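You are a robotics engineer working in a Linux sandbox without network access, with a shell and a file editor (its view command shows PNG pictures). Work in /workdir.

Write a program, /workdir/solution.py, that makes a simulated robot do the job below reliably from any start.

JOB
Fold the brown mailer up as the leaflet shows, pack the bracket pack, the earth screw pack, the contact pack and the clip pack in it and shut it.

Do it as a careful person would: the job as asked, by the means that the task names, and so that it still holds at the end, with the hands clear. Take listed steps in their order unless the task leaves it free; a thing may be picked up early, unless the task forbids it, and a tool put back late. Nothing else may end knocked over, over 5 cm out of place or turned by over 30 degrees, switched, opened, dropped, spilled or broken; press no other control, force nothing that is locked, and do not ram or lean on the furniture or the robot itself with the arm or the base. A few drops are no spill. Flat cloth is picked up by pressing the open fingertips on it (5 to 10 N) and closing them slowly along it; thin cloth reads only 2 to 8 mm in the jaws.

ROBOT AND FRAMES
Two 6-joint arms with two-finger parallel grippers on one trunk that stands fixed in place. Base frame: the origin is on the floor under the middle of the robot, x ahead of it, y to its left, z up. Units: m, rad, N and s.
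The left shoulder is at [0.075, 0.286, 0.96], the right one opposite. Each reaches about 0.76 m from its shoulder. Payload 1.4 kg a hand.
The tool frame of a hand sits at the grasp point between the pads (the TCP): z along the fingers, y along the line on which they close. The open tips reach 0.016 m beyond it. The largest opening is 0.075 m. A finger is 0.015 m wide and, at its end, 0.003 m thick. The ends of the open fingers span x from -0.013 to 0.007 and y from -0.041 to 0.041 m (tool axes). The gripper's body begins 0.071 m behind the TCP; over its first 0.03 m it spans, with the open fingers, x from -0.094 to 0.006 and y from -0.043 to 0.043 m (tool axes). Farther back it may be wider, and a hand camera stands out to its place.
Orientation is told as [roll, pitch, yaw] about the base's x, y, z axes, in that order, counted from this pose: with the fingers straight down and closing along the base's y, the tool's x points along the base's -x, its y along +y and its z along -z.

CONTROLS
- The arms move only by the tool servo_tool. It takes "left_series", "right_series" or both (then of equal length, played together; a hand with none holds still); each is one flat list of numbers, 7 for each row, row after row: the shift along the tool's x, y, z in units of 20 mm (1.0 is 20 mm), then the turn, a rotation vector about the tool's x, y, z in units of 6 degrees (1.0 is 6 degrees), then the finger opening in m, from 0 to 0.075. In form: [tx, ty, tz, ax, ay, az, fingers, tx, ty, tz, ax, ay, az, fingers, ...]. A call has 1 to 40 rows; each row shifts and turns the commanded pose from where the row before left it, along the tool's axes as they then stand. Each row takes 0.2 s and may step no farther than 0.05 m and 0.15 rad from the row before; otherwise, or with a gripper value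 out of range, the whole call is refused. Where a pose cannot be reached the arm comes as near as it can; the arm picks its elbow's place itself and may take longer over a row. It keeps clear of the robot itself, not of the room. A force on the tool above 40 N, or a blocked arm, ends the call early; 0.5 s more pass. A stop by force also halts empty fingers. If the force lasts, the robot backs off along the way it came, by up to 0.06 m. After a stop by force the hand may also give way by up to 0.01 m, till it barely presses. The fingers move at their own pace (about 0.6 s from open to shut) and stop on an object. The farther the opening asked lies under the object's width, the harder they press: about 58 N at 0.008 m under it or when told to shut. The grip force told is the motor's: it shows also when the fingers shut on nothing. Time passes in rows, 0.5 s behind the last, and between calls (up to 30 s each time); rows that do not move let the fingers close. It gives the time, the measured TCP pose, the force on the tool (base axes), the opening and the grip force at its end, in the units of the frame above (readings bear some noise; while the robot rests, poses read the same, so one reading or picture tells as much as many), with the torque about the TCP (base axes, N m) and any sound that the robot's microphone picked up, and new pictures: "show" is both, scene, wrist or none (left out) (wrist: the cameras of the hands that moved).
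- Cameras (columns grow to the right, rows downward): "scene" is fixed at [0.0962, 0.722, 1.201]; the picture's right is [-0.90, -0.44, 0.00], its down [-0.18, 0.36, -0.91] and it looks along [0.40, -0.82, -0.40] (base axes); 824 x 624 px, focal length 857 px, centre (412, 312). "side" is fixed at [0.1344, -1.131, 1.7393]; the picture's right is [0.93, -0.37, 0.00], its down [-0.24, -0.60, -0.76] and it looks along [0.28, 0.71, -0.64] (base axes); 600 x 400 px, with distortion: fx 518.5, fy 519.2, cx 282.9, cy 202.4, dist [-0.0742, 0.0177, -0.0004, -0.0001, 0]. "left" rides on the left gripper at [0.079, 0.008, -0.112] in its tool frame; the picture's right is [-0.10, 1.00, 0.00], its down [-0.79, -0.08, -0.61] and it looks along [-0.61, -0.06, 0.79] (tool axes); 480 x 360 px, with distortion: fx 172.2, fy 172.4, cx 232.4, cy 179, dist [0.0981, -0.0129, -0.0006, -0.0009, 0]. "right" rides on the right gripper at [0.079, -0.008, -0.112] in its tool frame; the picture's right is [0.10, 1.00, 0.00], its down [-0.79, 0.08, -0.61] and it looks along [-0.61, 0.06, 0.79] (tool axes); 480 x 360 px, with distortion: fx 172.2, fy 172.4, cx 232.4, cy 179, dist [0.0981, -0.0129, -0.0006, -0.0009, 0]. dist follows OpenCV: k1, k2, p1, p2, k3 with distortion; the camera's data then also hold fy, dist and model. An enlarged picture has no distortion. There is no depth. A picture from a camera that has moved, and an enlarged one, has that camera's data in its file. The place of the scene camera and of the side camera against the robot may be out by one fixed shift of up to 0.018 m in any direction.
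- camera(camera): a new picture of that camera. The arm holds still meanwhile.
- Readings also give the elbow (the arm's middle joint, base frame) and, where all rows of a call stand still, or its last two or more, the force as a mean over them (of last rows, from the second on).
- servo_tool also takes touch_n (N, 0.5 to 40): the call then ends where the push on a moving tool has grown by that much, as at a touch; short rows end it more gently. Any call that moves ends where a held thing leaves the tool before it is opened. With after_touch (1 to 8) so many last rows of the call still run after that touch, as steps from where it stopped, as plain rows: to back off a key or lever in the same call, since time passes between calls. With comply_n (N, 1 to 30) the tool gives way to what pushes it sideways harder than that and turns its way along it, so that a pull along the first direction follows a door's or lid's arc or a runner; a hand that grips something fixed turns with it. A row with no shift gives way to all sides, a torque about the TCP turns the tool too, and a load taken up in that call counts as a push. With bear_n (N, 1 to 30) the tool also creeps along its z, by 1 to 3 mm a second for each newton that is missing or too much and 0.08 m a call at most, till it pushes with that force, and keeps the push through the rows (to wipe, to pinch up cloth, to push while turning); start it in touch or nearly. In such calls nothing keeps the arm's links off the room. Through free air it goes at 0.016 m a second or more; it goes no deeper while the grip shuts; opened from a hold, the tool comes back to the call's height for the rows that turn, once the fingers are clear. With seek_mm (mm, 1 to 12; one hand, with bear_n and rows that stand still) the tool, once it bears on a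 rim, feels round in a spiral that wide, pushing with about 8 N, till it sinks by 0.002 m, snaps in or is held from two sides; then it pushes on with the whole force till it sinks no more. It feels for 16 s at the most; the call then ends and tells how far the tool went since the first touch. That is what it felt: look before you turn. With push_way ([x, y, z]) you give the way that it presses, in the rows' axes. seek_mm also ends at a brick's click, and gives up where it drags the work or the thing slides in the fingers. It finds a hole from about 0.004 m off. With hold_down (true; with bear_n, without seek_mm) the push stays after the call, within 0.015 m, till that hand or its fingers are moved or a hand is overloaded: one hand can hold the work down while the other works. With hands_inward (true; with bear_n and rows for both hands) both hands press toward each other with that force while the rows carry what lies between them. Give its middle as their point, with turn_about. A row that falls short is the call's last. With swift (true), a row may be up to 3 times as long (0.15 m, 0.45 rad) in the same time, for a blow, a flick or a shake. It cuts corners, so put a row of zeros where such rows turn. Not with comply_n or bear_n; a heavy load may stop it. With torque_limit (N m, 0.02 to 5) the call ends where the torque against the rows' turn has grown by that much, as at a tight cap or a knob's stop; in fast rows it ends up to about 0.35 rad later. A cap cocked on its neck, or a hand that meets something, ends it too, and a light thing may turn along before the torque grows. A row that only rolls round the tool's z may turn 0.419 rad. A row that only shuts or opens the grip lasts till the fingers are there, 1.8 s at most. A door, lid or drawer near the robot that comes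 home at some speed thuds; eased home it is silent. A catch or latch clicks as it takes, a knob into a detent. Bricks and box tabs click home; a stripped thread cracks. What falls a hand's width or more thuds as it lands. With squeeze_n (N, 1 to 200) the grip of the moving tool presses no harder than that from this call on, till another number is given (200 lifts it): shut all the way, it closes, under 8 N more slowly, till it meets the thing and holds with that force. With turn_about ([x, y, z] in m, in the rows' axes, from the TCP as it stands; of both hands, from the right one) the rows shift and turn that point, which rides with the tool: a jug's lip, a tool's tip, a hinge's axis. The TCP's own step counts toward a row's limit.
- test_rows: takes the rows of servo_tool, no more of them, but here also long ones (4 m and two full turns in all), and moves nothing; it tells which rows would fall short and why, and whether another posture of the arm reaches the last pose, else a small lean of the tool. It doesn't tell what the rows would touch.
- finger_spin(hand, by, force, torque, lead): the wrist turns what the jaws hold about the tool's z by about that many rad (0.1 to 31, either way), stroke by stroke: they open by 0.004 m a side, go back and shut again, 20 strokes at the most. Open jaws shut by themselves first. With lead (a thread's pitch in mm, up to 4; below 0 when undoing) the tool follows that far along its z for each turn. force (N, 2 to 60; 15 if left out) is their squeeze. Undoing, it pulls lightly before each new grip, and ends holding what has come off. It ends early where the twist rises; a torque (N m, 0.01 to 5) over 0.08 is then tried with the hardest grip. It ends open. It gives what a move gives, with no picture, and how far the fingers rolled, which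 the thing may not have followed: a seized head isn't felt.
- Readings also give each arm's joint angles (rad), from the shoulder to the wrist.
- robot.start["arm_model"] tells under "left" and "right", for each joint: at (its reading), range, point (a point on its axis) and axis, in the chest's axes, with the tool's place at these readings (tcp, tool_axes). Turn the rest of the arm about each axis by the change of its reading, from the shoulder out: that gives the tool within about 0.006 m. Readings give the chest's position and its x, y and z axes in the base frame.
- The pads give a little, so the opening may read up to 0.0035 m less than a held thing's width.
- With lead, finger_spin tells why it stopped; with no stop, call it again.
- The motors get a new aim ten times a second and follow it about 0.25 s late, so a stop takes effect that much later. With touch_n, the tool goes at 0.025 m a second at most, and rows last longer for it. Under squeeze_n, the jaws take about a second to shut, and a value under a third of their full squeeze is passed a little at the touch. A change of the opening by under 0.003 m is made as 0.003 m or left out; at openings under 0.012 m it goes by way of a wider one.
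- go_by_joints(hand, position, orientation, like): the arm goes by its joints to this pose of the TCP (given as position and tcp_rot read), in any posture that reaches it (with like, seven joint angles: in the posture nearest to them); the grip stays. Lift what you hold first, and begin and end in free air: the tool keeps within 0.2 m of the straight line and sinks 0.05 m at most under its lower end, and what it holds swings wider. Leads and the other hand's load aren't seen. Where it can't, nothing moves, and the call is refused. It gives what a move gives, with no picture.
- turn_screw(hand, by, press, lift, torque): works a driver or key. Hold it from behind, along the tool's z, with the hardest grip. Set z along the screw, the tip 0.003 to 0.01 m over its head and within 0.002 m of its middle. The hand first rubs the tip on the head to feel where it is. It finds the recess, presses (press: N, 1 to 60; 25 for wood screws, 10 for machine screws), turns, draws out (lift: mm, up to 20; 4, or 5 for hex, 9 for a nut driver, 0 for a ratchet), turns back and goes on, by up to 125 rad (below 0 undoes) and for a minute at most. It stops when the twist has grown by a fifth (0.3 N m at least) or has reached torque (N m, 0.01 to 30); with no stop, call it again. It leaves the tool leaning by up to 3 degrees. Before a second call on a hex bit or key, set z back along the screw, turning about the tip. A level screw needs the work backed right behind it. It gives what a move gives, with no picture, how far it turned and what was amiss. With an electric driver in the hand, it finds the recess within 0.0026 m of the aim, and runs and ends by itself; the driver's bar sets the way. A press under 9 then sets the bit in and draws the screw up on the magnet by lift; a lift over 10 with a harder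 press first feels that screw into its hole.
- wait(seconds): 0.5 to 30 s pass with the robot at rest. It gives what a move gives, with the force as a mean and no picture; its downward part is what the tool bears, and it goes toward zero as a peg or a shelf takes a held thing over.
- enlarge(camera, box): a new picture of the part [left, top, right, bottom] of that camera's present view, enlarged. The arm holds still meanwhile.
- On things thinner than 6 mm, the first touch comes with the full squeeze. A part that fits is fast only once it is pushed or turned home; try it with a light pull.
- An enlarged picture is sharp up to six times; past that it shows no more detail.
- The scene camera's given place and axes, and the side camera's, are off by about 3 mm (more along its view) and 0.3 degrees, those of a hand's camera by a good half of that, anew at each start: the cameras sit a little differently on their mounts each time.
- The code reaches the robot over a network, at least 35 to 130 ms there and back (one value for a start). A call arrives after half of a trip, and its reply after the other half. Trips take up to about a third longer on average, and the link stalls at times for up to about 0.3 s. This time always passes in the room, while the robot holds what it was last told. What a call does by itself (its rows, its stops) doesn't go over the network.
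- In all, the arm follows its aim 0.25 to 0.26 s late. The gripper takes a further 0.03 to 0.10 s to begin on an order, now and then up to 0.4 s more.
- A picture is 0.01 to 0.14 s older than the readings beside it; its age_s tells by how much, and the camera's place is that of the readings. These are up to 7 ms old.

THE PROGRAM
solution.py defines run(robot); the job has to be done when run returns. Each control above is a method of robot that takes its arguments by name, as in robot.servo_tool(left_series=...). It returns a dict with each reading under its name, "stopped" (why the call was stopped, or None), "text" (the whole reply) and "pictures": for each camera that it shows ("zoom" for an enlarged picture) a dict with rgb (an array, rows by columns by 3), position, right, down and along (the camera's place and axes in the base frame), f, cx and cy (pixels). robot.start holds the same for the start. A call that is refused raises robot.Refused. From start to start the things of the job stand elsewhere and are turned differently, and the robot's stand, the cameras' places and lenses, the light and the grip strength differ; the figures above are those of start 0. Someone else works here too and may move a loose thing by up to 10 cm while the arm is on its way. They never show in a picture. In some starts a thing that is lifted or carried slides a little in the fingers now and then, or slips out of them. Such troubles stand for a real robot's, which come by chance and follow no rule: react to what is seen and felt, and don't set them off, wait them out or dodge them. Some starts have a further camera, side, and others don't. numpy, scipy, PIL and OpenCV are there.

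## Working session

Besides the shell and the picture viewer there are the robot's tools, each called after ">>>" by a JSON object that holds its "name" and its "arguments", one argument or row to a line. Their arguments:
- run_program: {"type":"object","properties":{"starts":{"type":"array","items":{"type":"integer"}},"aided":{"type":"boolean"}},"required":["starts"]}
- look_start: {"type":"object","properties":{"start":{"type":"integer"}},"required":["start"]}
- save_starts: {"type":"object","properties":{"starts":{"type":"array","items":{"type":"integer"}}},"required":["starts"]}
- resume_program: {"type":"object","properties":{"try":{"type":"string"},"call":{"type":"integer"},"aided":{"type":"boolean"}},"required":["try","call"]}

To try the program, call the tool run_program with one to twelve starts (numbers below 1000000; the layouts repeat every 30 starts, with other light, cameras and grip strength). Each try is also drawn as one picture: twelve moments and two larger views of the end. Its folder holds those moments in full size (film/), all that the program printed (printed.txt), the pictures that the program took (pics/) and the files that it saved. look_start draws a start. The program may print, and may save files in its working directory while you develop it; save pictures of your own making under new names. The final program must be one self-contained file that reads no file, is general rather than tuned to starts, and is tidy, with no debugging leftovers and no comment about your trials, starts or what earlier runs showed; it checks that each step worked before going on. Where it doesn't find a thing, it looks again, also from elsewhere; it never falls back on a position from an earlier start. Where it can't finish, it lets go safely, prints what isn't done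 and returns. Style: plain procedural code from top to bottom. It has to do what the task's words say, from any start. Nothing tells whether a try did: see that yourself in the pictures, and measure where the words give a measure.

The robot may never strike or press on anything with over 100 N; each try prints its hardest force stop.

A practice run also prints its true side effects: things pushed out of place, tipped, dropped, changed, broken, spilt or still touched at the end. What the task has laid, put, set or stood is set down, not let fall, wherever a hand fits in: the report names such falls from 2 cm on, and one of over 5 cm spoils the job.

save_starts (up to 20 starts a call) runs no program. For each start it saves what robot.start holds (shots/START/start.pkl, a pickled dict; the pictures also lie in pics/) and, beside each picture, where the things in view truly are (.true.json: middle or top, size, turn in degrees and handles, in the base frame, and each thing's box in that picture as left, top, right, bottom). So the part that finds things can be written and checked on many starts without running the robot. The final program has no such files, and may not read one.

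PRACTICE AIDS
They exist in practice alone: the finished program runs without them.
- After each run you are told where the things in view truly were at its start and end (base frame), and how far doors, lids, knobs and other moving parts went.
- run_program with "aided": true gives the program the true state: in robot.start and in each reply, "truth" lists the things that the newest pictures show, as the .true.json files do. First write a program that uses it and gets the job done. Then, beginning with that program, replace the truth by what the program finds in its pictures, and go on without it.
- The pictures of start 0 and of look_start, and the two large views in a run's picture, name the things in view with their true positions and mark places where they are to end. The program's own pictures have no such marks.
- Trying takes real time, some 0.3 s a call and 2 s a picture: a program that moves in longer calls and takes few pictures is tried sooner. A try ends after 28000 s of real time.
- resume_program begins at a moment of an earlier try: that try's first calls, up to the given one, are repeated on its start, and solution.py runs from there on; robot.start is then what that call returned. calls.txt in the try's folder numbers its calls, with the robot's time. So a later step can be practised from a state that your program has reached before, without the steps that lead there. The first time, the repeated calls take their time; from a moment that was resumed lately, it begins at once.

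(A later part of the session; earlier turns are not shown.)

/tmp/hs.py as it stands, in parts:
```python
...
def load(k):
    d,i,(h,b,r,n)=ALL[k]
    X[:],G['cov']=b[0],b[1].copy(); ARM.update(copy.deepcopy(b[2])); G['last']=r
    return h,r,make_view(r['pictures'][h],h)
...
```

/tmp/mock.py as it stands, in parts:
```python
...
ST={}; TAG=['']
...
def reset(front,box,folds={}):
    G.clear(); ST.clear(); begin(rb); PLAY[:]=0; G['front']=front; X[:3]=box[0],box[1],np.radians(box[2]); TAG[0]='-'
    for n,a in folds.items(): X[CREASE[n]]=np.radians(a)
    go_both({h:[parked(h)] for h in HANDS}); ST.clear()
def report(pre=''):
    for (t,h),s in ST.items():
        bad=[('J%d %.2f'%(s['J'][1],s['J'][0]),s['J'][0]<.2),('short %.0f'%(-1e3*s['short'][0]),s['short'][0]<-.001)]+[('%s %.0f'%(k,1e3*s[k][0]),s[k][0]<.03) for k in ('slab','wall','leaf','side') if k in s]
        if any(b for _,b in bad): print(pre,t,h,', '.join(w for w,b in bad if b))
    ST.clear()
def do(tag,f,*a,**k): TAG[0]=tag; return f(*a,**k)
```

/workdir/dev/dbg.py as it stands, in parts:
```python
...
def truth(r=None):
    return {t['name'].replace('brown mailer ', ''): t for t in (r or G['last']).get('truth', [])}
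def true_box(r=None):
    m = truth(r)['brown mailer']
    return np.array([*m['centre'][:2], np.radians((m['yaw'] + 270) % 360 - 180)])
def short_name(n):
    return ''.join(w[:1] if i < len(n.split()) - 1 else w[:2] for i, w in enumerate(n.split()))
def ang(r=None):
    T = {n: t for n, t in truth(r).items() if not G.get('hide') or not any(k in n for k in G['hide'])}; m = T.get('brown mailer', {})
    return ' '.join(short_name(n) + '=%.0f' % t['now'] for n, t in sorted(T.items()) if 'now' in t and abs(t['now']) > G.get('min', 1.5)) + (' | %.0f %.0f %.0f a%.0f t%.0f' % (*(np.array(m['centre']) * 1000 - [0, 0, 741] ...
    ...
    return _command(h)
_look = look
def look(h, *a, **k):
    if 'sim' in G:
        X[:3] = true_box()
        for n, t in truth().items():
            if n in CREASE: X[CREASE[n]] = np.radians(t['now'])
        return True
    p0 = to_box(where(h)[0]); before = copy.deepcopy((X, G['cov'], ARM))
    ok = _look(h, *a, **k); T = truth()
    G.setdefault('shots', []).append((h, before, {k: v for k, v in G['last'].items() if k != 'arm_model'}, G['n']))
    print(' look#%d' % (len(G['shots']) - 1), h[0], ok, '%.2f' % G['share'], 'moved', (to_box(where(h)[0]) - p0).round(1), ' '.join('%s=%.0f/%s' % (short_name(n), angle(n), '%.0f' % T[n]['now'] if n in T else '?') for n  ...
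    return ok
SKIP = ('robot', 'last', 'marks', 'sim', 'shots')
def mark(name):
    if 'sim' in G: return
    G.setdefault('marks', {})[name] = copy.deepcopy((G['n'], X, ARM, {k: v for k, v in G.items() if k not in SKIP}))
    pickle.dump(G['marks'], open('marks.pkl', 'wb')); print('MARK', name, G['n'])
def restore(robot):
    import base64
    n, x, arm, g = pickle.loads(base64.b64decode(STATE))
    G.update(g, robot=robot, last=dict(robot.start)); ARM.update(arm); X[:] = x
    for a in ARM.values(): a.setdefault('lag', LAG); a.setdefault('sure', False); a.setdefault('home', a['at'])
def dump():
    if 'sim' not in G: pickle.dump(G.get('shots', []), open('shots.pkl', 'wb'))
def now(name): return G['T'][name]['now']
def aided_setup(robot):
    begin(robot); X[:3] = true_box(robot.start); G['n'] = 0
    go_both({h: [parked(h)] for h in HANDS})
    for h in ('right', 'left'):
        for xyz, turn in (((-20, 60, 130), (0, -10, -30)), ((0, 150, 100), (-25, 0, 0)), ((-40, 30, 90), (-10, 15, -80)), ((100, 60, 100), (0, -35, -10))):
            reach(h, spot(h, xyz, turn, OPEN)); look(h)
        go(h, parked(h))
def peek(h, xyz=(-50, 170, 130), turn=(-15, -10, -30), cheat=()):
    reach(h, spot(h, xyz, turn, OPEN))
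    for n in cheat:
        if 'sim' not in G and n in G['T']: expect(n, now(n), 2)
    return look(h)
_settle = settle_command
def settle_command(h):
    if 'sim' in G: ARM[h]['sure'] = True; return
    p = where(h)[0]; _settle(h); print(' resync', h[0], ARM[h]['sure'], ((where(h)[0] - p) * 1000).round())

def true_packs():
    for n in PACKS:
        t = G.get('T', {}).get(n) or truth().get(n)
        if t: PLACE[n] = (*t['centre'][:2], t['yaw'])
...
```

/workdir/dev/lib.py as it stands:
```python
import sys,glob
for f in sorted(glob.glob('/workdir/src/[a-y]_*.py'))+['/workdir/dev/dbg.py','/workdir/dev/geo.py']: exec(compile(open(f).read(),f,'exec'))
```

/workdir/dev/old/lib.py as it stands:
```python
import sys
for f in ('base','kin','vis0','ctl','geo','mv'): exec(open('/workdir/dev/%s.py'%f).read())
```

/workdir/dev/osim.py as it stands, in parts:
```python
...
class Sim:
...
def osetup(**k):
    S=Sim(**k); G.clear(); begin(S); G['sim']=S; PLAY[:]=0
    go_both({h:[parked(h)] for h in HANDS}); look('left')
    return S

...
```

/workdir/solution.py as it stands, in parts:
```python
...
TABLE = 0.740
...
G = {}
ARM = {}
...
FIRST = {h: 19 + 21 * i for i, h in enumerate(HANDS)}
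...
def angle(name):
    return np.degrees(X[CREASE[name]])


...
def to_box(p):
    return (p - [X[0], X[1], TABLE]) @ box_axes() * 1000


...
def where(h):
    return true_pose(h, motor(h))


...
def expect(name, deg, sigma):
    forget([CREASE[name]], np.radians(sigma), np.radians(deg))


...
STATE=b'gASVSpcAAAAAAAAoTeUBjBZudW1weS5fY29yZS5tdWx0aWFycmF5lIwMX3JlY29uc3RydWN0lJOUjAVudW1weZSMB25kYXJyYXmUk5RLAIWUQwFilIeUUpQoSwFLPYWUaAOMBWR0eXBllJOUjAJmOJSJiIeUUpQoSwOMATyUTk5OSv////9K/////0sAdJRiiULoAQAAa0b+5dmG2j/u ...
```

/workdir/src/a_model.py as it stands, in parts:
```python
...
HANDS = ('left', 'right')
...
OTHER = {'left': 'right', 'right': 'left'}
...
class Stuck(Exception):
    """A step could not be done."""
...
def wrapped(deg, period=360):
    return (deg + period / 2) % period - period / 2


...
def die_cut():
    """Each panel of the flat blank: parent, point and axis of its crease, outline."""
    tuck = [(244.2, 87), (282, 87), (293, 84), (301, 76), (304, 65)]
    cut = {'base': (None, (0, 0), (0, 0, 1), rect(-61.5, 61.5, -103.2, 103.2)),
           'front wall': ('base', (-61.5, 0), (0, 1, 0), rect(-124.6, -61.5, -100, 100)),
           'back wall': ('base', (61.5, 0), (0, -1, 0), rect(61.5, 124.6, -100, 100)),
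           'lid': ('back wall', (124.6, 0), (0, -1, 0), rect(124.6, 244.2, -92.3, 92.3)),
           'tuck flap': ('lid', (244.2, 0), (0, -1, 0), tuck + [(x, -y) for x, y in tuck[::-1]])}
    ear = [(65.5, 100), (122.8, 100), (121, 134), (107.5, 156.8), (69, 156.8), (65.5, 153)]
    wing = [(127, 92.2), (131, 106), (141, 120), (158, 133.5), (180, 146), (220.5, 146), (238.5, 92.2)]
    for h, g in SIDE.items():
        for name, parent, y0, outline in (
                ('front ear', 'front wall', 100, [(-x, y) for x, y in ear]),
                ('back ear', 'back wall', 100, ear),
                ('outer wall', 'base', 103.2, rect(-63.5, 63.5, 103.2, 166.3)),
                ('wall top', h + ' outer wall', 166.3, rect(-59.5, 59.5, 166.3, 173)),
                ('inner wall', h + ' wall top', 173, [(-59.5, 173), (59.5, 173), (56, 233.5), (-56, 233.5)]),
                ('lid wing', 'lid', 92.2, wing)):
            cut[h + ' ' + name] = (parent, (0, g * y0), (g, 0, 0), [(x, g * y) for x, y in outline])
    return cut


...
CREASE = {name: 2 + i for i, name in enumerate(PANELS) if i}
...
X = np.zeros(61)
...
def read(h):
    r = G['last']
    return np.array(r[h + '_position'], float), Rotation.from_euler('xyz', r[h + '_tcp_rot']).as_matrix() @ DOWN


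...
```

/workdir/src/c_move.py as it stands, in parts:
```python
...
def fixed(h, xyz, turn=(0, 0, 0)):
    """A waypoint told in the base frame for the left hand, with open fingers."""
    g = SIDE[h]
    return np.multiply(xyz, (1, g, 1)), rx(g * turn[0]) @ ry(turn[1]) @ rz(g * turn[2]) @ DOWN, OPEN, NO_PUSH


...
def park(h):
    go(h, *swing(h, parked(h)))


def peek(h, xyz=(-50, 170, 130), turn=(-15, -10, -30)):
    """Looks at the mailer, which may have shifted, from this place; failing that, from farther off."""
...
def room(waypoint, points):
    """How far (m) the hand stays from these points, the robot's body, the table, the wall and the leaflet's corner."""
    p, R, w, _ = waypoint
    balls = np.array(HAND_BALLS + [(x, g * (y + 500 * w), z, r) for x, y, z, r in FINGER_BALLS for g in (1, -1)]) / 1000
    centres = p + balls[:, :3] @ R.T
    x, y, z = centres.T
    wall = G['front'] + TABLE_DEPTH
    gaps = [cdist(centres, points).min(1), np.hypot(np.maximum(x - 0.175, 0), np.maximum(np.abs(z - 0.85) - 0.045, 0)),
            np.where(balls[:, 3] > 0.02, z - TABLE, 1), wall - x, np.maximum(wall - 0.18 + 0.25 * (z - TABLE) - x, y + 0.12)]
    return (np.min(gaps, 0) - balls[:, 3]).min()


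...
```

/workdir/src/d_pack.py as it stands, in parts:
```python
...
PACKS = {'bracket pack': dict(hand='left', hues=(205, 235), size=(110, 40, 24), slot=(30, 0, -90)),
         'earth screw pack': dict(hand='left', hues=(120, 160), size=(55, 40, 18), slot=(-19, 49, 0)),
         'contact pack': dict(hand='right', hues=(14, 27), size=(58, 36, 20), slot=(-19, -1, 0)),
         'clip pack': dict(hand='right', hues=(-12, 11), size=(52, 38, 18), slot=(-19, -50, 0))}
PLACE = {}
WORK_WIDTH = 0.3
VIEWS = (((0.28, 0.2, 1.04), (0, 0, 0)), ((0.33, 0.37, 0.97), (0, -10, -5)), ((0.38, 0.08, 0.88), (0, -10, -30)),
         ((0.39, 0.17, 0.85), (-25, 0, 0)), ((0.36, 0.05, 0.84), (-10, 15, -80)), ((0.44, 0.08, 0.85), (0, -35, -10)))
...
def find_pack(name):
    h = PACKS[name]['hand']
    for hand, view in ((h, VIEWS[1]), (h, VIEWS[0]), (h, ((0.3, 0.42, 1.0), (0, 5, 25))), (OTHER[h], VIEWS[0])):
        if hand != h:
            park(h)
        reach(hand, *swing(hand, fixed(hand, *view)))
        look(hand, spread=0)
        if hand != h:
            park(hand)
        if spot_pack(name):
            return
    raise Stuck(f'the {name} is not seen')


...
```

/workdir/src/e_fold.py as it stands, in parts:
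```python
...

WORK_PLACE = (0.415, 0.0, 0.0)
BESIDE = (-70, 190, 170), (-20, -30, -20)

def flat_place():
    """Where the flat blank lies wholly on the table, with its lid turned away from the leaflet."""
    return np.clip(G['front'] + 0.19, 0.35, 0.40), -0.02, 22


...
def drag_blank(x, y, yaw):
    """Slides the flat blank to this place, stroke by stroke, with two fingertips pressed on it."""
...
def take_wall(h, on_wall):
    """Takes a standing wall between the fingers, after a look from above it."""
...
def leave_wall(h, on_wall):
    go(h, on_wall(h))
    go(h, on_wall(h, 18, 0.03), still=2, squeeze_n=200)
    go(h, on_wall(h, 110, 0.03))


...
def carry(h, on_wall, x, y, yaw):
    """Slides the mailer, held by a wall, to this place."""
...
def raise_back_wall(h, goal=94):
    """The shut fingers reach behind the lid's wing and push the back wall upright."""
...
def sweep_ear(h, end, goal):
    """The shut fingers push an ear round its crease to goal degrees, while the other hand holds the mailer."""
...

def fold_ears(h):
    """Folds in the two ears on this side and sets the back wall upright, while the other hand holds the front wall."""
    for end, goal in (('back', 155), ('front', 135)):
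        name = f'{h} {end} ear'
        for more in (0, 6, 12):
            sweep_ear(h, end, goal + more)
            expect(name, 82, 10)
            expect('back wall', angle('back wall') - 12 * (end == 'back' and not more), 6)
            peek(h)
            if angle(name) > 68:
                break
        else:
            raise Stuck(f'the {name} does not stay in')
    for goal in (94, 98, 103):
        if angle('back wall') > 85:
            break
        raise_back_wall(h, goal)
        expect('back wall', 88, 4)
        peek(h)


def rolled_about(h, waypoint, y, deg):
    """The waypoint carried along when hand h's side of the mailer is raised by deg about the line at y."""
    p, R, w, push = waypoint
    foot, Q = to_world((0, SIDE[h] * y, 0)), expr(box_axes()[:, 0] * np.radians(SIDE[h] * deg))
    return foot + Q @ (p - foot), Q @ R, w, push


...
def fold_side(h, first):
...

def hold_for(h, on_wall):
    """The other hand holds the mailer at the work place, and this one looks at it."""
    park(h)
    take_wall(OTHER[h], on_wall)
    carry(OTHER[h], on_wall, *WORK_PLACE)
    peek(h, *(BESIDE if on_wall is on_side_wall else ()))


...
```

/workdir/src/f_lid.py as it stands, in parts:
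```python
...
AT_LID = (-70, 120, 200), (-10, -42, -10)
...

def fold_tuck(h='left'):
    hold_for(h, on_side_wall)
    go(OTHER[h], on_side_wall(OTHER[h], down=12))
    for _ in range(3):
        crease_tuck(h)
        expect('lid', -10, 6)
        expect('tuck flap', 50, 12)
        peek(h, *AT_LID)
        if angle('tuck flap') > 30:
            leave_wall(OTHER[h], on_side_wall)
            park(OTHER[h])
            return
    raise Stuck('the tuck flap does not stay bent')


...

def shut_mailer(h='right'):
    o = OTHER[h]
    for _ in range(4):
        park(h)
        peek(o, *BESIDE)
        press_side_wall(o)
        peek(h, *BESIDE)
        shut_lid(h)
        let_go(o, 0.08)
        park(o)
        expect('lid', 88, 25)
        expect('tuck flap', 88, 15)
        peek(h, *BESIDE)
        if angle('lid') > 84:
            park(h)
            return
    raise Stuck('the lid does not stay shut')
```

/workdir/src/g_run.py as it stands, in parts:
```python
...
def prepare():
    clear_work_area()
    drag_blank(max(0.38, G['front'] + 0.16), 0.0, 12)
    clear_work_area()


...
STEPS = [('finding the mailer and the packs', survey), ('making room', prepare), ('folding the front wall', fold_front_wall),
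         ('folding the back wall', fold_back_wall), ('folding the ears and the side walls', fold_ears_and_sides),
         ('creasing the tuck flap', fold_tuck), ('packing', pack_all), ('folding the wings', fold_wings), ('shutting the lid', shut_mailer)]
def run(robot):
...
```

```bash
cd /workdir; cat > /tmp/m2.py <<'E'
exec(open('/tmp/mock.py').read())
def sa(**k):
    for n,a in k.items(): X[CREASE[n.replace('_',' ')]]=np.radians(a)
for front,box in ((.15,(.415,0,0)),(.15,(.39,0.02,0)),(.15,(.38,0.0,0))):
    print('--',front,box); reset(front,box,{'front wall':82,'back wall':88,'lid':5})
    for h in HANDS:
        o=OTHER[h]
        do('take',take_wall,o,on_front_wall); do('peek',peek,h); sa(**{h+' back ear':-15}); do('bear',sweep_ear,h,'back',155); do('peek',peek,h); do('fear',sweep_ear,h,'front',135); do('peek',peek,h)
        sa(back_wall=75); do('raise',raise_back_wall,h); sa(back_wall=88); do('peek',peek,h); do('roll',roll_side,h,h=='right'); do('latch',latch_side,h); do('leave',leave_wall,o,on_front_wall); park(h); park(o)
        do('takes',take_wall,o,on_side_wall); do('peekb',peek,h,*BESIDE); sa(lid=7)
        if h=='left': do('tuck',crease_tuck,h)
        sa(lid=-10,tuck_flap=51); do('peekl',peek,h,*AT_LID); do('wing',fold_wing,h); do('peekl',peek,h,*AT_LID); do('leave',leave_wall,o,on_side_wall); park(o); do('inside',look_inside,h); park(h)
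    do('press',press_side_wall,'left'); do('peekb',peek,'right',*BESIDE); do('shut',shut_lid,'right'); do('peekb',peek,'right',*BESIDE)
    report()
reset(.15,(.4,0,0))
for i,v in enumerate(VIEWS): do('v%d'%i,reach,'right',fixed('right',*v))
report()
E
time python /tmp/m2.py
```

```text
-- 0.15 (0.415, 0, 0)
 bear l side 20
 fear l slab 21
 roll r side 12
 roll l side 12
 tuck l J6 0.11
 bear r leaf -72, side 20
 fear r slab 21
 raise r leaf -72
 wing r leaf -38
 shut r J3 0.15, leaf -52
-- 0.15 (0.39, 0.02, 0)
 bear l side 20
 fear l J3 0.17, slab 0
 roll r side 15
 roll l side -0
 tuck l J6 0.07, short 4
 bear r leaf -47
 fear r slab 0
 raise r leaf -47
 wing r leaf -13
 shut r J3 0.09, leaf -26
-- 0.15 (0.38, 0.0, 0)
 bear l side 20
 fear l J3 0.17, slab 0
 roll r side 12
 roll l side 12
 tuck l J6 0.07
 bear r leaf -37, side 20
 fear r J3 0.17, slab 0
 raise r leaf -38
 wing r leaf -3
 shut r J3 0.02, leaf -17
 v0 r J4 0.07, short 9
 v1 r J4 0.12
real	0m4.466s
user	0m4.597s
sys	0m0.048s
```

```bash
cd /workdir; cat > /tmp/m3.py <<'E'
exec(open('/tmp/mock.py').read())
import itertools
def sa(**k):
    for n,a in k.items(): X[CREASE[n.replace('_',' ')]]=np.radians(a)
def op(name,h):
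    o=OTHER[h]
    if name in('bear','fear','roll'): do('take',take_wall,o,on_front_wall); do('peek',peek,h)
    if name=='bear': sa(**{h+' back ear':-15}); do('bear',sweep_ear,h,'back',155); do('peek',peek,h); sa(back_wall=75); do('raise',raise_back_wall,h)
    if name=='fear': do('fear',sweep_ear,h,'front',135)
    if name=='roll': do('roll',roll_side,h,h=='right'); do('latch',latch_side,h)
    if name in('tuck','wing'): do('takes',take_wall,o,on_side_wall); do('peekb',peek,h,*BESIDE)
    if name=='tuck': sa(lid=7); do('tuck',crease_tuck,h)
    sa(lid=-10,tuck_flap=51)
    if name=='wing': do('wing',fold_wing,h)
    if name=='shut': do('press',press_side_wall,o); do('peekb',peek,h,*BESIDE); do('shut',shut_lid,h)
def score():
    return min((min(s['J'][0]*100,s['slab'][0]*1e3-5,s['wall'][0]*1e3,s['leaf'][0]*1e3+15,99 if s['short'][0]>-.001 else s['short'][0]*1e3),k) for k,s in ST.items())
for name,h in [a.split(',') for a in sys.argv[1:]]:
    res=[]
    for box in itertools.product((.39,.41,.43),(-.04,0,.04),(-24,-16,-8,0,8)):
        reset(.15,box,{'front wall':82,'back wall':88,'lid':5}); op(name,h); res.append((score(),box,copy.deepcopy(ST)))
    res.sort(key=lambda r:-r[0][0]); print('==',name,h)
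    for (sc,k),box,st in res[:5]: print(box,'%.0f'%sc); ST.clear(); ST.update(st); report('    ')
E
(python /tmp/m3.py bear,right fear,right wing,right fear,left > /tmp/o1 2>&1 & python /tmp/m3.py shut,right shut,left tuck,left wing,left bear,left > /tmp/o2 2>&1; wait; cat /tmp/o1 /tmp/o2)
```

```text
== bear right
(0.39, -0.04, -8) 13
     bear r J3 0.15, leaf -2, side 2
     raise r leaf 5
(0.39, 0, -8) 13
     bear r J3 0.20, leaf -2, side 20
     raise r leaf 5
(0.39, 0.04, -8) 13
     bear r J3 0.20, leaf -2
     raise r leaf 5
(0.41, -0.04, -16) 12
     peek r J3 0.17
     bear r J3 0.12, leaf 12, side 2
     raise r leaf 18
(0.41, 0.04, -16) 12
     peek r J3 0.18
     bear r J3 0.12, leaf 12
     raise r leaf 18
== fear right
(0.41, 0, 8) 28
(0.43, 0, 8) 28
(0.41, 0.04, 8) 28
(0.43, 0.04, 8) 28
(0.41, -0.04, 8) 26
== wing right
(0.41, 0, -16) 28
     wing r leaf 18
(0.39, 0.04, -8) 27
     wing r leaf 12
(0.39, 0, -8) 27
     wing r leaf 12
(0.41, 0.04, -16) 26
     wing r leaf 18
(0.39, -0.04, -8) 24
     wing r leaf 12
== fear left
(0.39, 0, -16) 28
(0.41, 0, -16) 28
(0.43, 0, -16) 28
(0.41, 0, -8) 28
(0.43, 0, -8) 28
== shut right
(0.43, 0.04, -24) 20
     shut r leaf 7
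(0.41, 0.04, -24) 15
     shut r J3 0.15, leaf 27
(0.41, 0.04, -16) 13
     shut r J3 0.13, leaf -0
(0.39, 0.04, -8) 9
     shut r J3 0.09, leaf -4
(0.43, 0, -24) 8
     shut r J3 0.08, leaf 7
== shut left
(0.43, -0.04, 0) 24
(0.43, -0.04, 8) 22
     press r leaf 22
(0.41, -0.04, 0) 20
(0.43, 0, 0) 20
(0.39, -0.04, -8) 20
     shut l J5 0.20
== tuck left
(0.39, -0.04, 8) 28
(0.41, -0.04, 8) 28
(0.43, -0.04, 8) 28
(0.43, 0, 8) 28
(0.41, 0, 8) 28
== wing left
(0.39, -0.04, 0) 30
(0.39, -0.04, 8) 28
(0.41, -0.04, 8) 28
(0.43, -0.04, 8) 28
(0.41, 0, 8) 28
== bear left
(0.39, 0, -8) 28
(0.39, -0.04, -8) 28
(0.41, -0.04, -8) 27
     raise l wall 27
(0.41, 0, -8) 27
     raise l wall 27
(0.41, 0.04, 0) 26
     bear l side 2
```

```bash
cd /workdir; rm -rf .git; python - <<'E'
s=open('src/e_fold.py').read()
s=s.replace('''WORK_PLACE = (0.415, 0.0, 0.0)
BESIDE''','''# Places of the mailer (x, y, yaw). For work behind its right side it is turned away from the leaflet.
SQUARE, TURNED_LEFT, TURNED_RIGHT = (0.415, 0.0, 0), (0.418, 0.0, 5), (0.4, 0.0, -12)
BESIDE''').replace("np.clip(G['front'] + 0.19, 0.35, 0.40)","np.clip(G['front'] + 0.2, 0.36, 0.40)")
a=s.index("def fold_ears(h)"); b=s.index("def rolled_about")
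s=s[:a]+'''def fold_ear(h, end):
    name = f'{h} {end} ear'
    for more in (0, 6, 12):
        sweep_ear(h, end, (155 if end == 'back' else 135) + more)
        expect(name, 82, 10)
        expect('back wall', min(angle('back wall'), 75 if end == 'back' else 90), 5)
        peek(h)
        if angle(name) > 68:
            return
    raise Stuck(f'the {name} does not stay in')


def set_back_wall_upright(h):
    for goal in (94, 98, 103):
        if angle('back wall') < 85:
            raise_back_wall(h, goal)
            expect('back wall', 88, 4)
            peek(h)


'''+s[b:]
s=s[:s.index("def hold_for")]+'''def hold_for(h, on_wall, place):
    """The other hand brings the mailer to this place and holds it there, and this one looks at it."""
    park(h)
    take_wall(OTHER[h], on_wall)
    carry(OTHER[h], on_wall, *place)
    peek(h, *(BESIDE if on_wall is on_side_wall else ()))


def fold_right_ears():
    hold_for('right', on_front_wall, TURNED_RIGHT)
    fold_ear('right', 'back')
    carry('left', on_front_wall, *TURNED_LEFT)
    peek('right')
    fold_ear('right', 'front')
    leave_wall('left', on_front_wall)


def fold_left_ears():
    hold_for('left', on_front_wall, (0.41, 0.0, -7))
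    set_back_wall_upright('left')
    fold_ear('left', 'back')
    fold_ear('left', 'front')
    set_back_wall_upright('left')


def fold_left_side():
    carry('right', on_front_wall, *SQUARE)
    peek('left')
    fold_side('left', first=True)
    leave_wall('right', on_front_wall)


def fold_right_side():
    hold_for('right', on_front_wall, SQUARE)
    fold_side('right', first=False)
    leave_wall('left', on_front_wall)
'''
open('src/e_fold.py','w').write(s)
s=open('src/f_lid.py').read()
s=s.replace("def fold_tuck(h='left'):\n    hold_for(h, on_side_wall)","def fold_tuck(h='left'):\n    hold_for(h, on_side_wall, TURNED_LEFT)")
s=s.replace('''    for h in HANDS:
        name = h + ' lid wing'
        hold_for(h, on_side_wall)''','''    for h, place in (('right', TURNED_RIGHT), ('left', (0.425, -0.03, 2))):
        name = h + ' lid wing'
        hold_for(h, on_side_wall, place)''').replace("def shut_mailer(h='right')","def shut_mailer(h='left')")
open('src/f_lid.py','w').write(s)
s=open('src/g_run.py').read()
s=s.replace("    drag_blank(max(0.38, G['front'] + 0.16), 0.0, 12)","    x = max(0.365, G['front'] + 0.16)\n    drag_blank(x, 0.02, np.interp(x, (0.365, 0.47), (8, 22)))")
s=s.replace("('folding the ears and the side walls', fold_ears_and_sides),","('folding the right ears', fold_right_ears),\n         ('folding the left ears', fold_left_ears), ('folding the left side', fold_left_side), ('folding the right side', fold_right_side),")
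open('src/g_run.py','w').write(s)
s=open('src/d_pack.py').read()
s=s.replace("(0.28, 0.2, 1.04), (0, 0, 0)","(0.275, 0.2, 0.995), (0, 0, 0)").replace("(0.33, 0.37, 0.97), (0, -10, -5)","(0.32, 0.37, 0.96), (0, -12, -5)").replace("((0.3, 0.42, 1.0), (0, 5, 25))","((0.3, 0.42, 0.95), (0, 0, 25))")
open('src/d_pack.py','w').write(s)
s=open('src/c_move.py').read()
s=s.replace("wall - 0.18 + 0.25 * (z - TABLE) - x","wall - 0.17 + 0.25 * (z - TABLE) - x")
open('src/c_move.py','w').write(s)

s=open('dev/dbg.py').read()
a=s.index("_look = look"); b=s.index("def now(name)")
s=s[:a]+'''_look = look
def look(h, *a, **k):
    if 'sim' in G:
        X[:3] = true_box(); G['view'] = None
        for n, t in truth().items():
            if n in CREASE: X[CREASE[n]] = np.radians(t['now'])
        return True
    p0 = to_box(where(h)[0]); before = copy.deepcopy((X, G['cov'], ARM)); sure = [n for n, i in CREASE.items() if G['cov'][i, i] < np.radians(3.5) ** 2]
    ok = _look(h, *a, **k); T = truth()
    r = {k: v for k, v in G['last'].items() if k != 'arm_model'}; r['pictures'] = {h: dict(r['pictures'][h], rgb=cv2.imencode('.png', r['pictures'][h]['rgb'])[1])}
    G.setdefault('shots', []).append((h, before, r, G['n']))
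    err = ((X[:3] - true_box()) * [1000, 1000, 57.3]).round() if 'brown mailer' in T else ''
    print(' look#%d' % (len(G['shots']) - 1), h[0], 'OK' if ok else 'FAILED', '%.2f %.0f' % (G['share'], G['surprise']), 'moved', (to_box(where(h)[0]) - p0).round(1), 'err', err,
          ' '.join('%s=%.0f/%s' % (short_name(n), angle(n), '%.0f' % T[n]['now'] if n in T else '?') for n in CREASE if n not in sure or abs(angle(n) - T.get(n, {}).get('now', angle(n))) > 3))
    return ok
_spot_pack, _is_packed, _table_front = spot_pack, is_packed, table_front
def spot_pack(name):
    t = truth().get(name)
    if 'sim' in G:
        yaw = PLACE.get(name, (0, 0, 0))[2]; PLACE[name] = np.array([*t['centre'][:2], yaw + wrapped(t['yaw'] - yaw, 180)]); return 1
    c = _spot_pack(name)
    if c and t and 'front' in G: print('  pack', name, '%.2f' % c, PLACE[name].round(3), 'err', ((PLACE[name][:2] - t['centre'][:2]) * 1000).round(), '%.0f' % wrapped(PLACE[name][2] - t['yaw'], 180))
    return c
def is_packed(name):
    t = truth().get(name)
    if 'sim' in G: return (abs(to_box(np.array(t['centre']))[:2]) < (56, 94)).all()
    c = _is_packed(name); print('  packed', name, c, t and (to_box(np.array(t['centre'])).round(), 'yaw %.0f' % wrapped(t['yaw'] - np.degrees(X[2]), 180), t.get('tilt'))); return c
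def table_front(view):
    f = G['FRONT'] if 'sim' in G else _table_front(view); print('  front %.3f' % f); return f
SKIP = ('robot', 'last', 'marks', 'sim', 'shots', 'view')
def mark(name):
    print('MARK', name, G.get('n'), 't=%.0f' % G['last']['t'], ang())
    if 'sim' in G: return
    G.setdefault('marks', {})[name] = copy.deepcopy((G['n'], X, ARM, PLACE, {k: v for k, v in G.items() if k not in SKIP}))
    pickle.dump(G['marks'], open('marks.pkl', 'wb'))
def restore(robot):
    import base64
    n, x, arm, place, g = pickle.loads(base64.b64decode(STATE))
    G.update(g, robot=robot, last=dict(robot.start)); ARM.update(arm); X[:] = x; PLACE.update(place)
def dump():
    if 'sim' not in G: pickle.dump(G.get('shots', []), open('shots.pkl', 'wb'))
'''+s[b:]
s=s[:s.index("def aided_setup")]+s[s.index("_settle = settle_command"):s.index("def true_packs")]
s+='''
_run, _begin = run, begin
def run_steps(robot, first=None, last=None):
    global begin
    names = [f.__name__ for _, f in STEPS]
    STEPS[:] = STEPS[names.index(first) if first else 0:names.index(last) + 1 if last else None]
    if 'STATE' in globals(): begin = restore
    elif 'sim' in G: begin = lambda r: None
    try: _run(robot)
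    finally: dump()
'''
open('dev/dbg.py','w').write(s)
E
cat > dev/mk.py <<'E'
# mk.py FIRST:LAST [run mark]   or   mk.py EXP [run mark]
import sys,pickle,base64,glob
s=''.join(open(f).read() for f in sorted(glob.glob('/workdir/src/[a-y]_*.py'))+['/workdir/dev/dbg.py'])
if ':' in sys.argv[1]: s+='\ndef run(robot): run_steps(robot,%r,%r)\n'%tuple(sys.argv[1].split(':'))
else: s+=open('/workdir/dev/'+sys.argv[1]+'.py').read()
if len(sys.argv)>2:
    d=(glob.glob('/workdir/runs/%03d_*'%int(sys.argv[2])) if sys.argv[2].isdigit() else glob.glob('/workdir/runs/'+sys.argv[2]))[0]
    m=pickle.load(open(d+'/marks.pkl','rb'))[sys.argv[3]]
    s+='\nSTATE=%r\n'%base64.b64encode(pickle.dumps(m)); print(d,m[0])
open('/workdir/solution.py','w').write(s)
E
cat > /tmp/t3.py <<'E'
exec(open('/workdir/dev/lib.py').read()); exec(open('/workdir/dev/osim.py').read())
import json
s=int(sys.argv[1]); T={t['name']:t for f in glob.glob('/workdir/shots/%d/pics/*.true.json'%s) for t in json.load(open(f))['things']}
m=T['brown mailer']; Sim.Refused=KeyError
S=osetup(box=(*m['centre'][:2],m['yaw']+90),mu=.7,packs=[(n,PACKS[n]['size'],*T[n]['centre'][:2],T[n]['yaw']) for n in PACKS])
G['FRONT']=float(sys.argv[2]); run_steps(S,None,sys.argv[3])
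print({n:np.round(t['centre'][:2],2) for n,t in truth().items() if 'pack' in n})
E
(time python /tmp/t3.py 28 .25 prepare > /tmp/o1 2>&1 & python /tmp/t3.py 11 .155 prepare > /tmp/o2 2>&1; wait; cut -c1-260 /tmp/o1 /tmp/o2); df -h /workdir | tail -1
```

```text
  front 0.250
  front 0.250
MARK survey 18 t=47  | 442 -31 0 a-134 t0
bracket pack (0, -22, 0) 1.00 [0. 0. 0.] l [-119.9 -241.5   97.7] e [0 0 0] w60.0  | 442 -31 0 a-134 t0  TIGHT l4:0.10 r4:0.10 :: 
lifted l [-142.4 -255.5   44. ] e [ 0 -1 -1] w39.9  | 442 -31 0 a-134 t0  :: l.f+1.0>bp:28 l.f+1.1>bp:6 l.f-1.0>bp:27 l.f-1.1>bp:3
down l [-209.  -317.3   12.7] e [0 0 2] w39.9  | 442 -31 0 a-134 t0  TIGHT l3:0.60 :: l.f+1.0>bp:14 l.f+1.1>bp:5 l.f-1.0>bp:14
earth screw pack (0, -22, 0) 1.00 [0. 0. 0.] l [-178.7 -157.5   92.6] e [-1  1  1] w60.0  | 442 -31 0 a-134 t0  TIGHT l3:0.58 :: l.f+1.0>bp:14 l.f-1.0>bp:14
lifted l [-170.7 -133.7   38.6] e [0 0 0] w39.8  | 442 -31 0 a-134 t0  :: l.f+1.0>esp:15 l.f-1.0>esp:15
down l [-350.9 -286.5    6.9] e [0 0 2] w39.8  | 442 -31 0 a-134 t0  :: l.f+1.0>esp:14 l.f-1.0>esp:14
dragged l [-110.4  -47.7    3.5] e [19  5  1] w74.8  | 478 69 0 a-134 t0  SHORT 4 TIGHT l3:0.35 l4:0.07 :: l.f+1.0>base:24 l.f+1.0>esp:14 l.f-1.0>base:14 l.f-1.0>esp:14
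dragged l [-26.4 -50.3   7.6] e [-22  25   4] w74.6  | 435 90 0 a-131 t0  SHORT 27 TIGHT l3:0.48 l4:0.07 :: l.f+1.0>base:19 l.f-1.0>base:8
dragged l [-23.7   5.5   3.3] e [ 32 -24   0] w74.9  | 450 103 0 a-132 t0  :: l.f+1.0>base:22 l.f-1.0>base:7
dragged l [-25.7 -15.3   7. ] e [-27  18   4] w74.7  | 431 103 0 a-131 t0  SHORT 15 TIGHT l4:0.07 :: l.f+1.0>base:22 l.f-1.0>base:13
dragged l [-13.8   7.    3.4] e [ 35 -33   1] w75.0  | 443 108 0 a-131 t0  :: l.f+1.0>base:17 l.f-1.0>base:8
dragged l [-27.3  -9.8   6.7] e [-28  16   3] w74.7  | 429 106 0 a-130 t0  SHORT 19 TIGHT l4:0.07 :: l.f+1.0>base:18 l.f-1.0>base:14
dragged l [-12.2   7.4   3.4] e [ 34 -36   1] w75.0  | 441 110 0 a-130 t0  :: l.f+1.0>base:20 l.f-1.0>base:9
dragged l [-27.4  -8.1   6.6] e [-28  15   3] w74.7  | 428 107 0 a-129 t0  SHORT 18 TIGHT l4:0.07 :: l.f+1.0>base:21 l.f-1.0>base:14
dragged l [-11.8   7.7   3.4] e [ 34 -37   1] w75.0  | 440 111 0 a-130 t0  :: l.f+1.0>base:14 l.f-1.0>base:9
dragged l [-27.4  -7.3   6.5] e [-29  15   3] w74.7  | 428 108 0 a-129 t0  SHORT 11 TIGHT l4:0.07 :: l.f+1.0>base:21 l.f-1.0>base:14
Stopped: the blank could not be slid into place. Not done: making room
{'bracket pack': array([0.36, 0.34]), 'earth screw pack': array([0.48, 0.42]), 'contact pack': array([ 0.43, -0.36]), 'clip pack': array([ 0.49, -0.54])}
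  front 0.155
  front 0.155
MARK survey 18 t=47  | 303 -119 0 a-3 t0
bracket pack (180, 0, 28) 1.00 [0. 0. 0.] l [-51.1 483.7  98.6] e [0 0 0] w60.0  | 303 -119 0 a-3 t0  TIGHT l4:0.10 r4:0.10 :: 
lifted l [-80.7 468.   17.6] e [ 0 -1  1] w26.5  | 303 -119 0 a-3 t0  :: l.f+1.0>bp:16 l.f-1.0>bp:13
bracket pack (180, 0, 28) 1.00 [-0.0088 -0.0041 -0.4777] l [-51.2 483.8  98.6] e [0 0 0] w60.0  | 303 -119 0 a-3 t0  TIGHT l4:0.13 :: l.f+1.0>bp:15 l.f-1.0>bp:13
lifted l [-89.2 464.6  16.8] e [0 0 0] w30.0  | 303 -119 0 a-3 t0  :: l.f+1.0>bp:14 l.f-1.0>bp:13
bracket pack (180, 0, 28) 1.00 [-0.0071 -0.0028 -0.4606] l [-59.9 479.3  98.5] e [0 0 0] w60.0  | 303 -119 0 a-3 t0  TIGHT l4:0.15 :: l.f+1.0>bp:14 l.f-1.0>bp:13
lifted l [-96.3 461.6  16.9] e [0 0 0] w29.7  | 303 -119 0 a-3 t0  :: l.f+1.0>bp:14 l.f-1.0>bp:13
bracket pack (180, 0, 28) 1.00 [-0.0073 -0.0029 -0.3739] l [-66.8 476.   98.5] e [0 0 0] w60.0  | 303 -119 0 a-3 t0  TIGHT l4:0.16 :: l.f+1.0>bp:14 l.f-1.0>bp:13
lifted l [-103.3  458.5   16.7] e [0 0 0] w30.5  | 303 -119 0 a-3 t0  :: l.f+1.0>bp:14 l.f-1.0>bp:13
bracket pack (0, 0, -28) 1.00 [-0.0069 -0.0026 -0.3829] l [-74.4 473.8  98.6] e [0 0 0] w60.0  | 303 -119 0 a-3 t0  :: l.f+1.0>bp:14 l.f-1.0>bp:13
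lifted l [-112.7  456.8   17.8] e [-2  0  1] w25.6  | 303 -119 0 a-3 t0  :: l.f+1.0>bp:19 l.f-1.0>bp:24
bracket pack (0, 0, -28) 1.00 [-0.0135 -0.0048  0.4981] l [-81.  470.8  98.6] e [0 0 0] w60.0  | 303 -119 0 a-3 t0  :: l.f+1.0>bp:17 l.f-1.0>bp:20
lifted l [-124.5  451.6   16.8] e [0 0 0] w29.9  | 303 -119 0 a-3 t0  :: l.f+1.0>bp:12 l.f-1.0>bp:16
dragged l [ 45.6 103.9   4.6] e [ -1 -17   2] w74.7  | 335 -32 0 a-6 t0  TIGHT l3:0.56 l4:0.10 :: l.f+1.0>base:29 l.f+1.0>bp:12 l.f-1.0>base:14 l.f-1.0>bp:15
dragged l [22.8 41.3  4. ] e [ -1 -13   1] w74.7  | 348 0 0 a-8 t0  :: l.f+1.0>base:23 l.f-1.0>base:6
dragged l [11.9  9.9  3.5] e [ -2 -11   1] w74.7  | 350 5 0 a-8 t0  :: l.f+1.0>base:19 l.f-1.0>base:13
dragged l [10.2  6.5  3.3] e [ -3 -10   0] w74.7  | 350 6 0 a-8 t0  :: l.f+1.0>base:17 l.f-1.0>base:13
dragged l [9.8 5.8 3.3] e [ -3 -10   0] w74.7  | 350 6 0 a-8 t0  :: l.f+1.0>base:14 l.f-1.0>base:13
dragged l [9.7 5.7 3.2] e [ -3 -10   0] w74.7  | 350 6 0 a-8 t0  :: l.f+1.0>base:13 l.f-1.0>base:13
dragged l [9.6 5.6 3.2] e [ -3 -10   0] w74.7  | 350 7 0 a-8 t0  :: l.f+1.0>base:13 l.f-1.0>base:13
dragged l [9.6 5.6 3.2] e [-3 -9  0] w74.7  | 351 7 0 a-8 t0  :: l.f+1.0>base:13 l.f-1.0>base:13
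dragged l [9.6 5.6 3.3] e [-3 -9  0] w74.8  | 351 7 0 a-8 t0  :: l.f+1.0>base:15 l.f-1.0>base:13
dragged l [9.5 5.5 3.2] e [-3 -9  0] w74.7  | 351 7 0 a-8 t0  :: l.f+1.0>base:14 l.f-1.0>base:13
Stopped: the blank could not be slid into place. Not done: making room
{'bracket pack': array([0.2 , 0.33]), 'earth screw pack': array([0.34, 0.33]), 'contact pack': array([ 0.26, -0.52]), 'clip pack': array([ 0.45, -0.34])}
/dev/vda        252G  2.4G   79G   3% /
real	0m31.143s
user	0m30.844s
sys	0m0.079s
```

```bash
cd /workdir; ls; wc -l src/* dev/*
```

```text
dev
pics
runs
shots
solution.py
src
src_ctx8
start0
    229 src/a_model.py
    341 src/b_see.py
    234 src/c_move.py
    263 src/d_pack.py
    485 src/e_fold.py
    161 src/f_lid.py
     37 src/g_run.py
    109 dev/dbg.py
      6 dev/e13.py
     14 dev/e14.py
      8 dev/e15.py
     12 dev/e16.py
      8 dev/e17.py
     12 dev/e18.py
     15 dev/e19.py
     13 dev/e20.py
     17 dev/e21.py
     21 dev/e22.py
     18 dev/e23.py
     19 dev/e24.py
      9 dev/e25.py
     26 dev/e26.py
      9 dev/e27.py
      8 dev/e28.py
     12 dev/e29.py
      8 dev/e30.py
     15 dev/e31.py
     39 dev/geo.py
      2 dev/lib.py
     10 dev/mk.py
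      7 dev/mont.py
      0 dev/old
     43 dev/opt.py
    171 dev/osim.py
   2381 total
```

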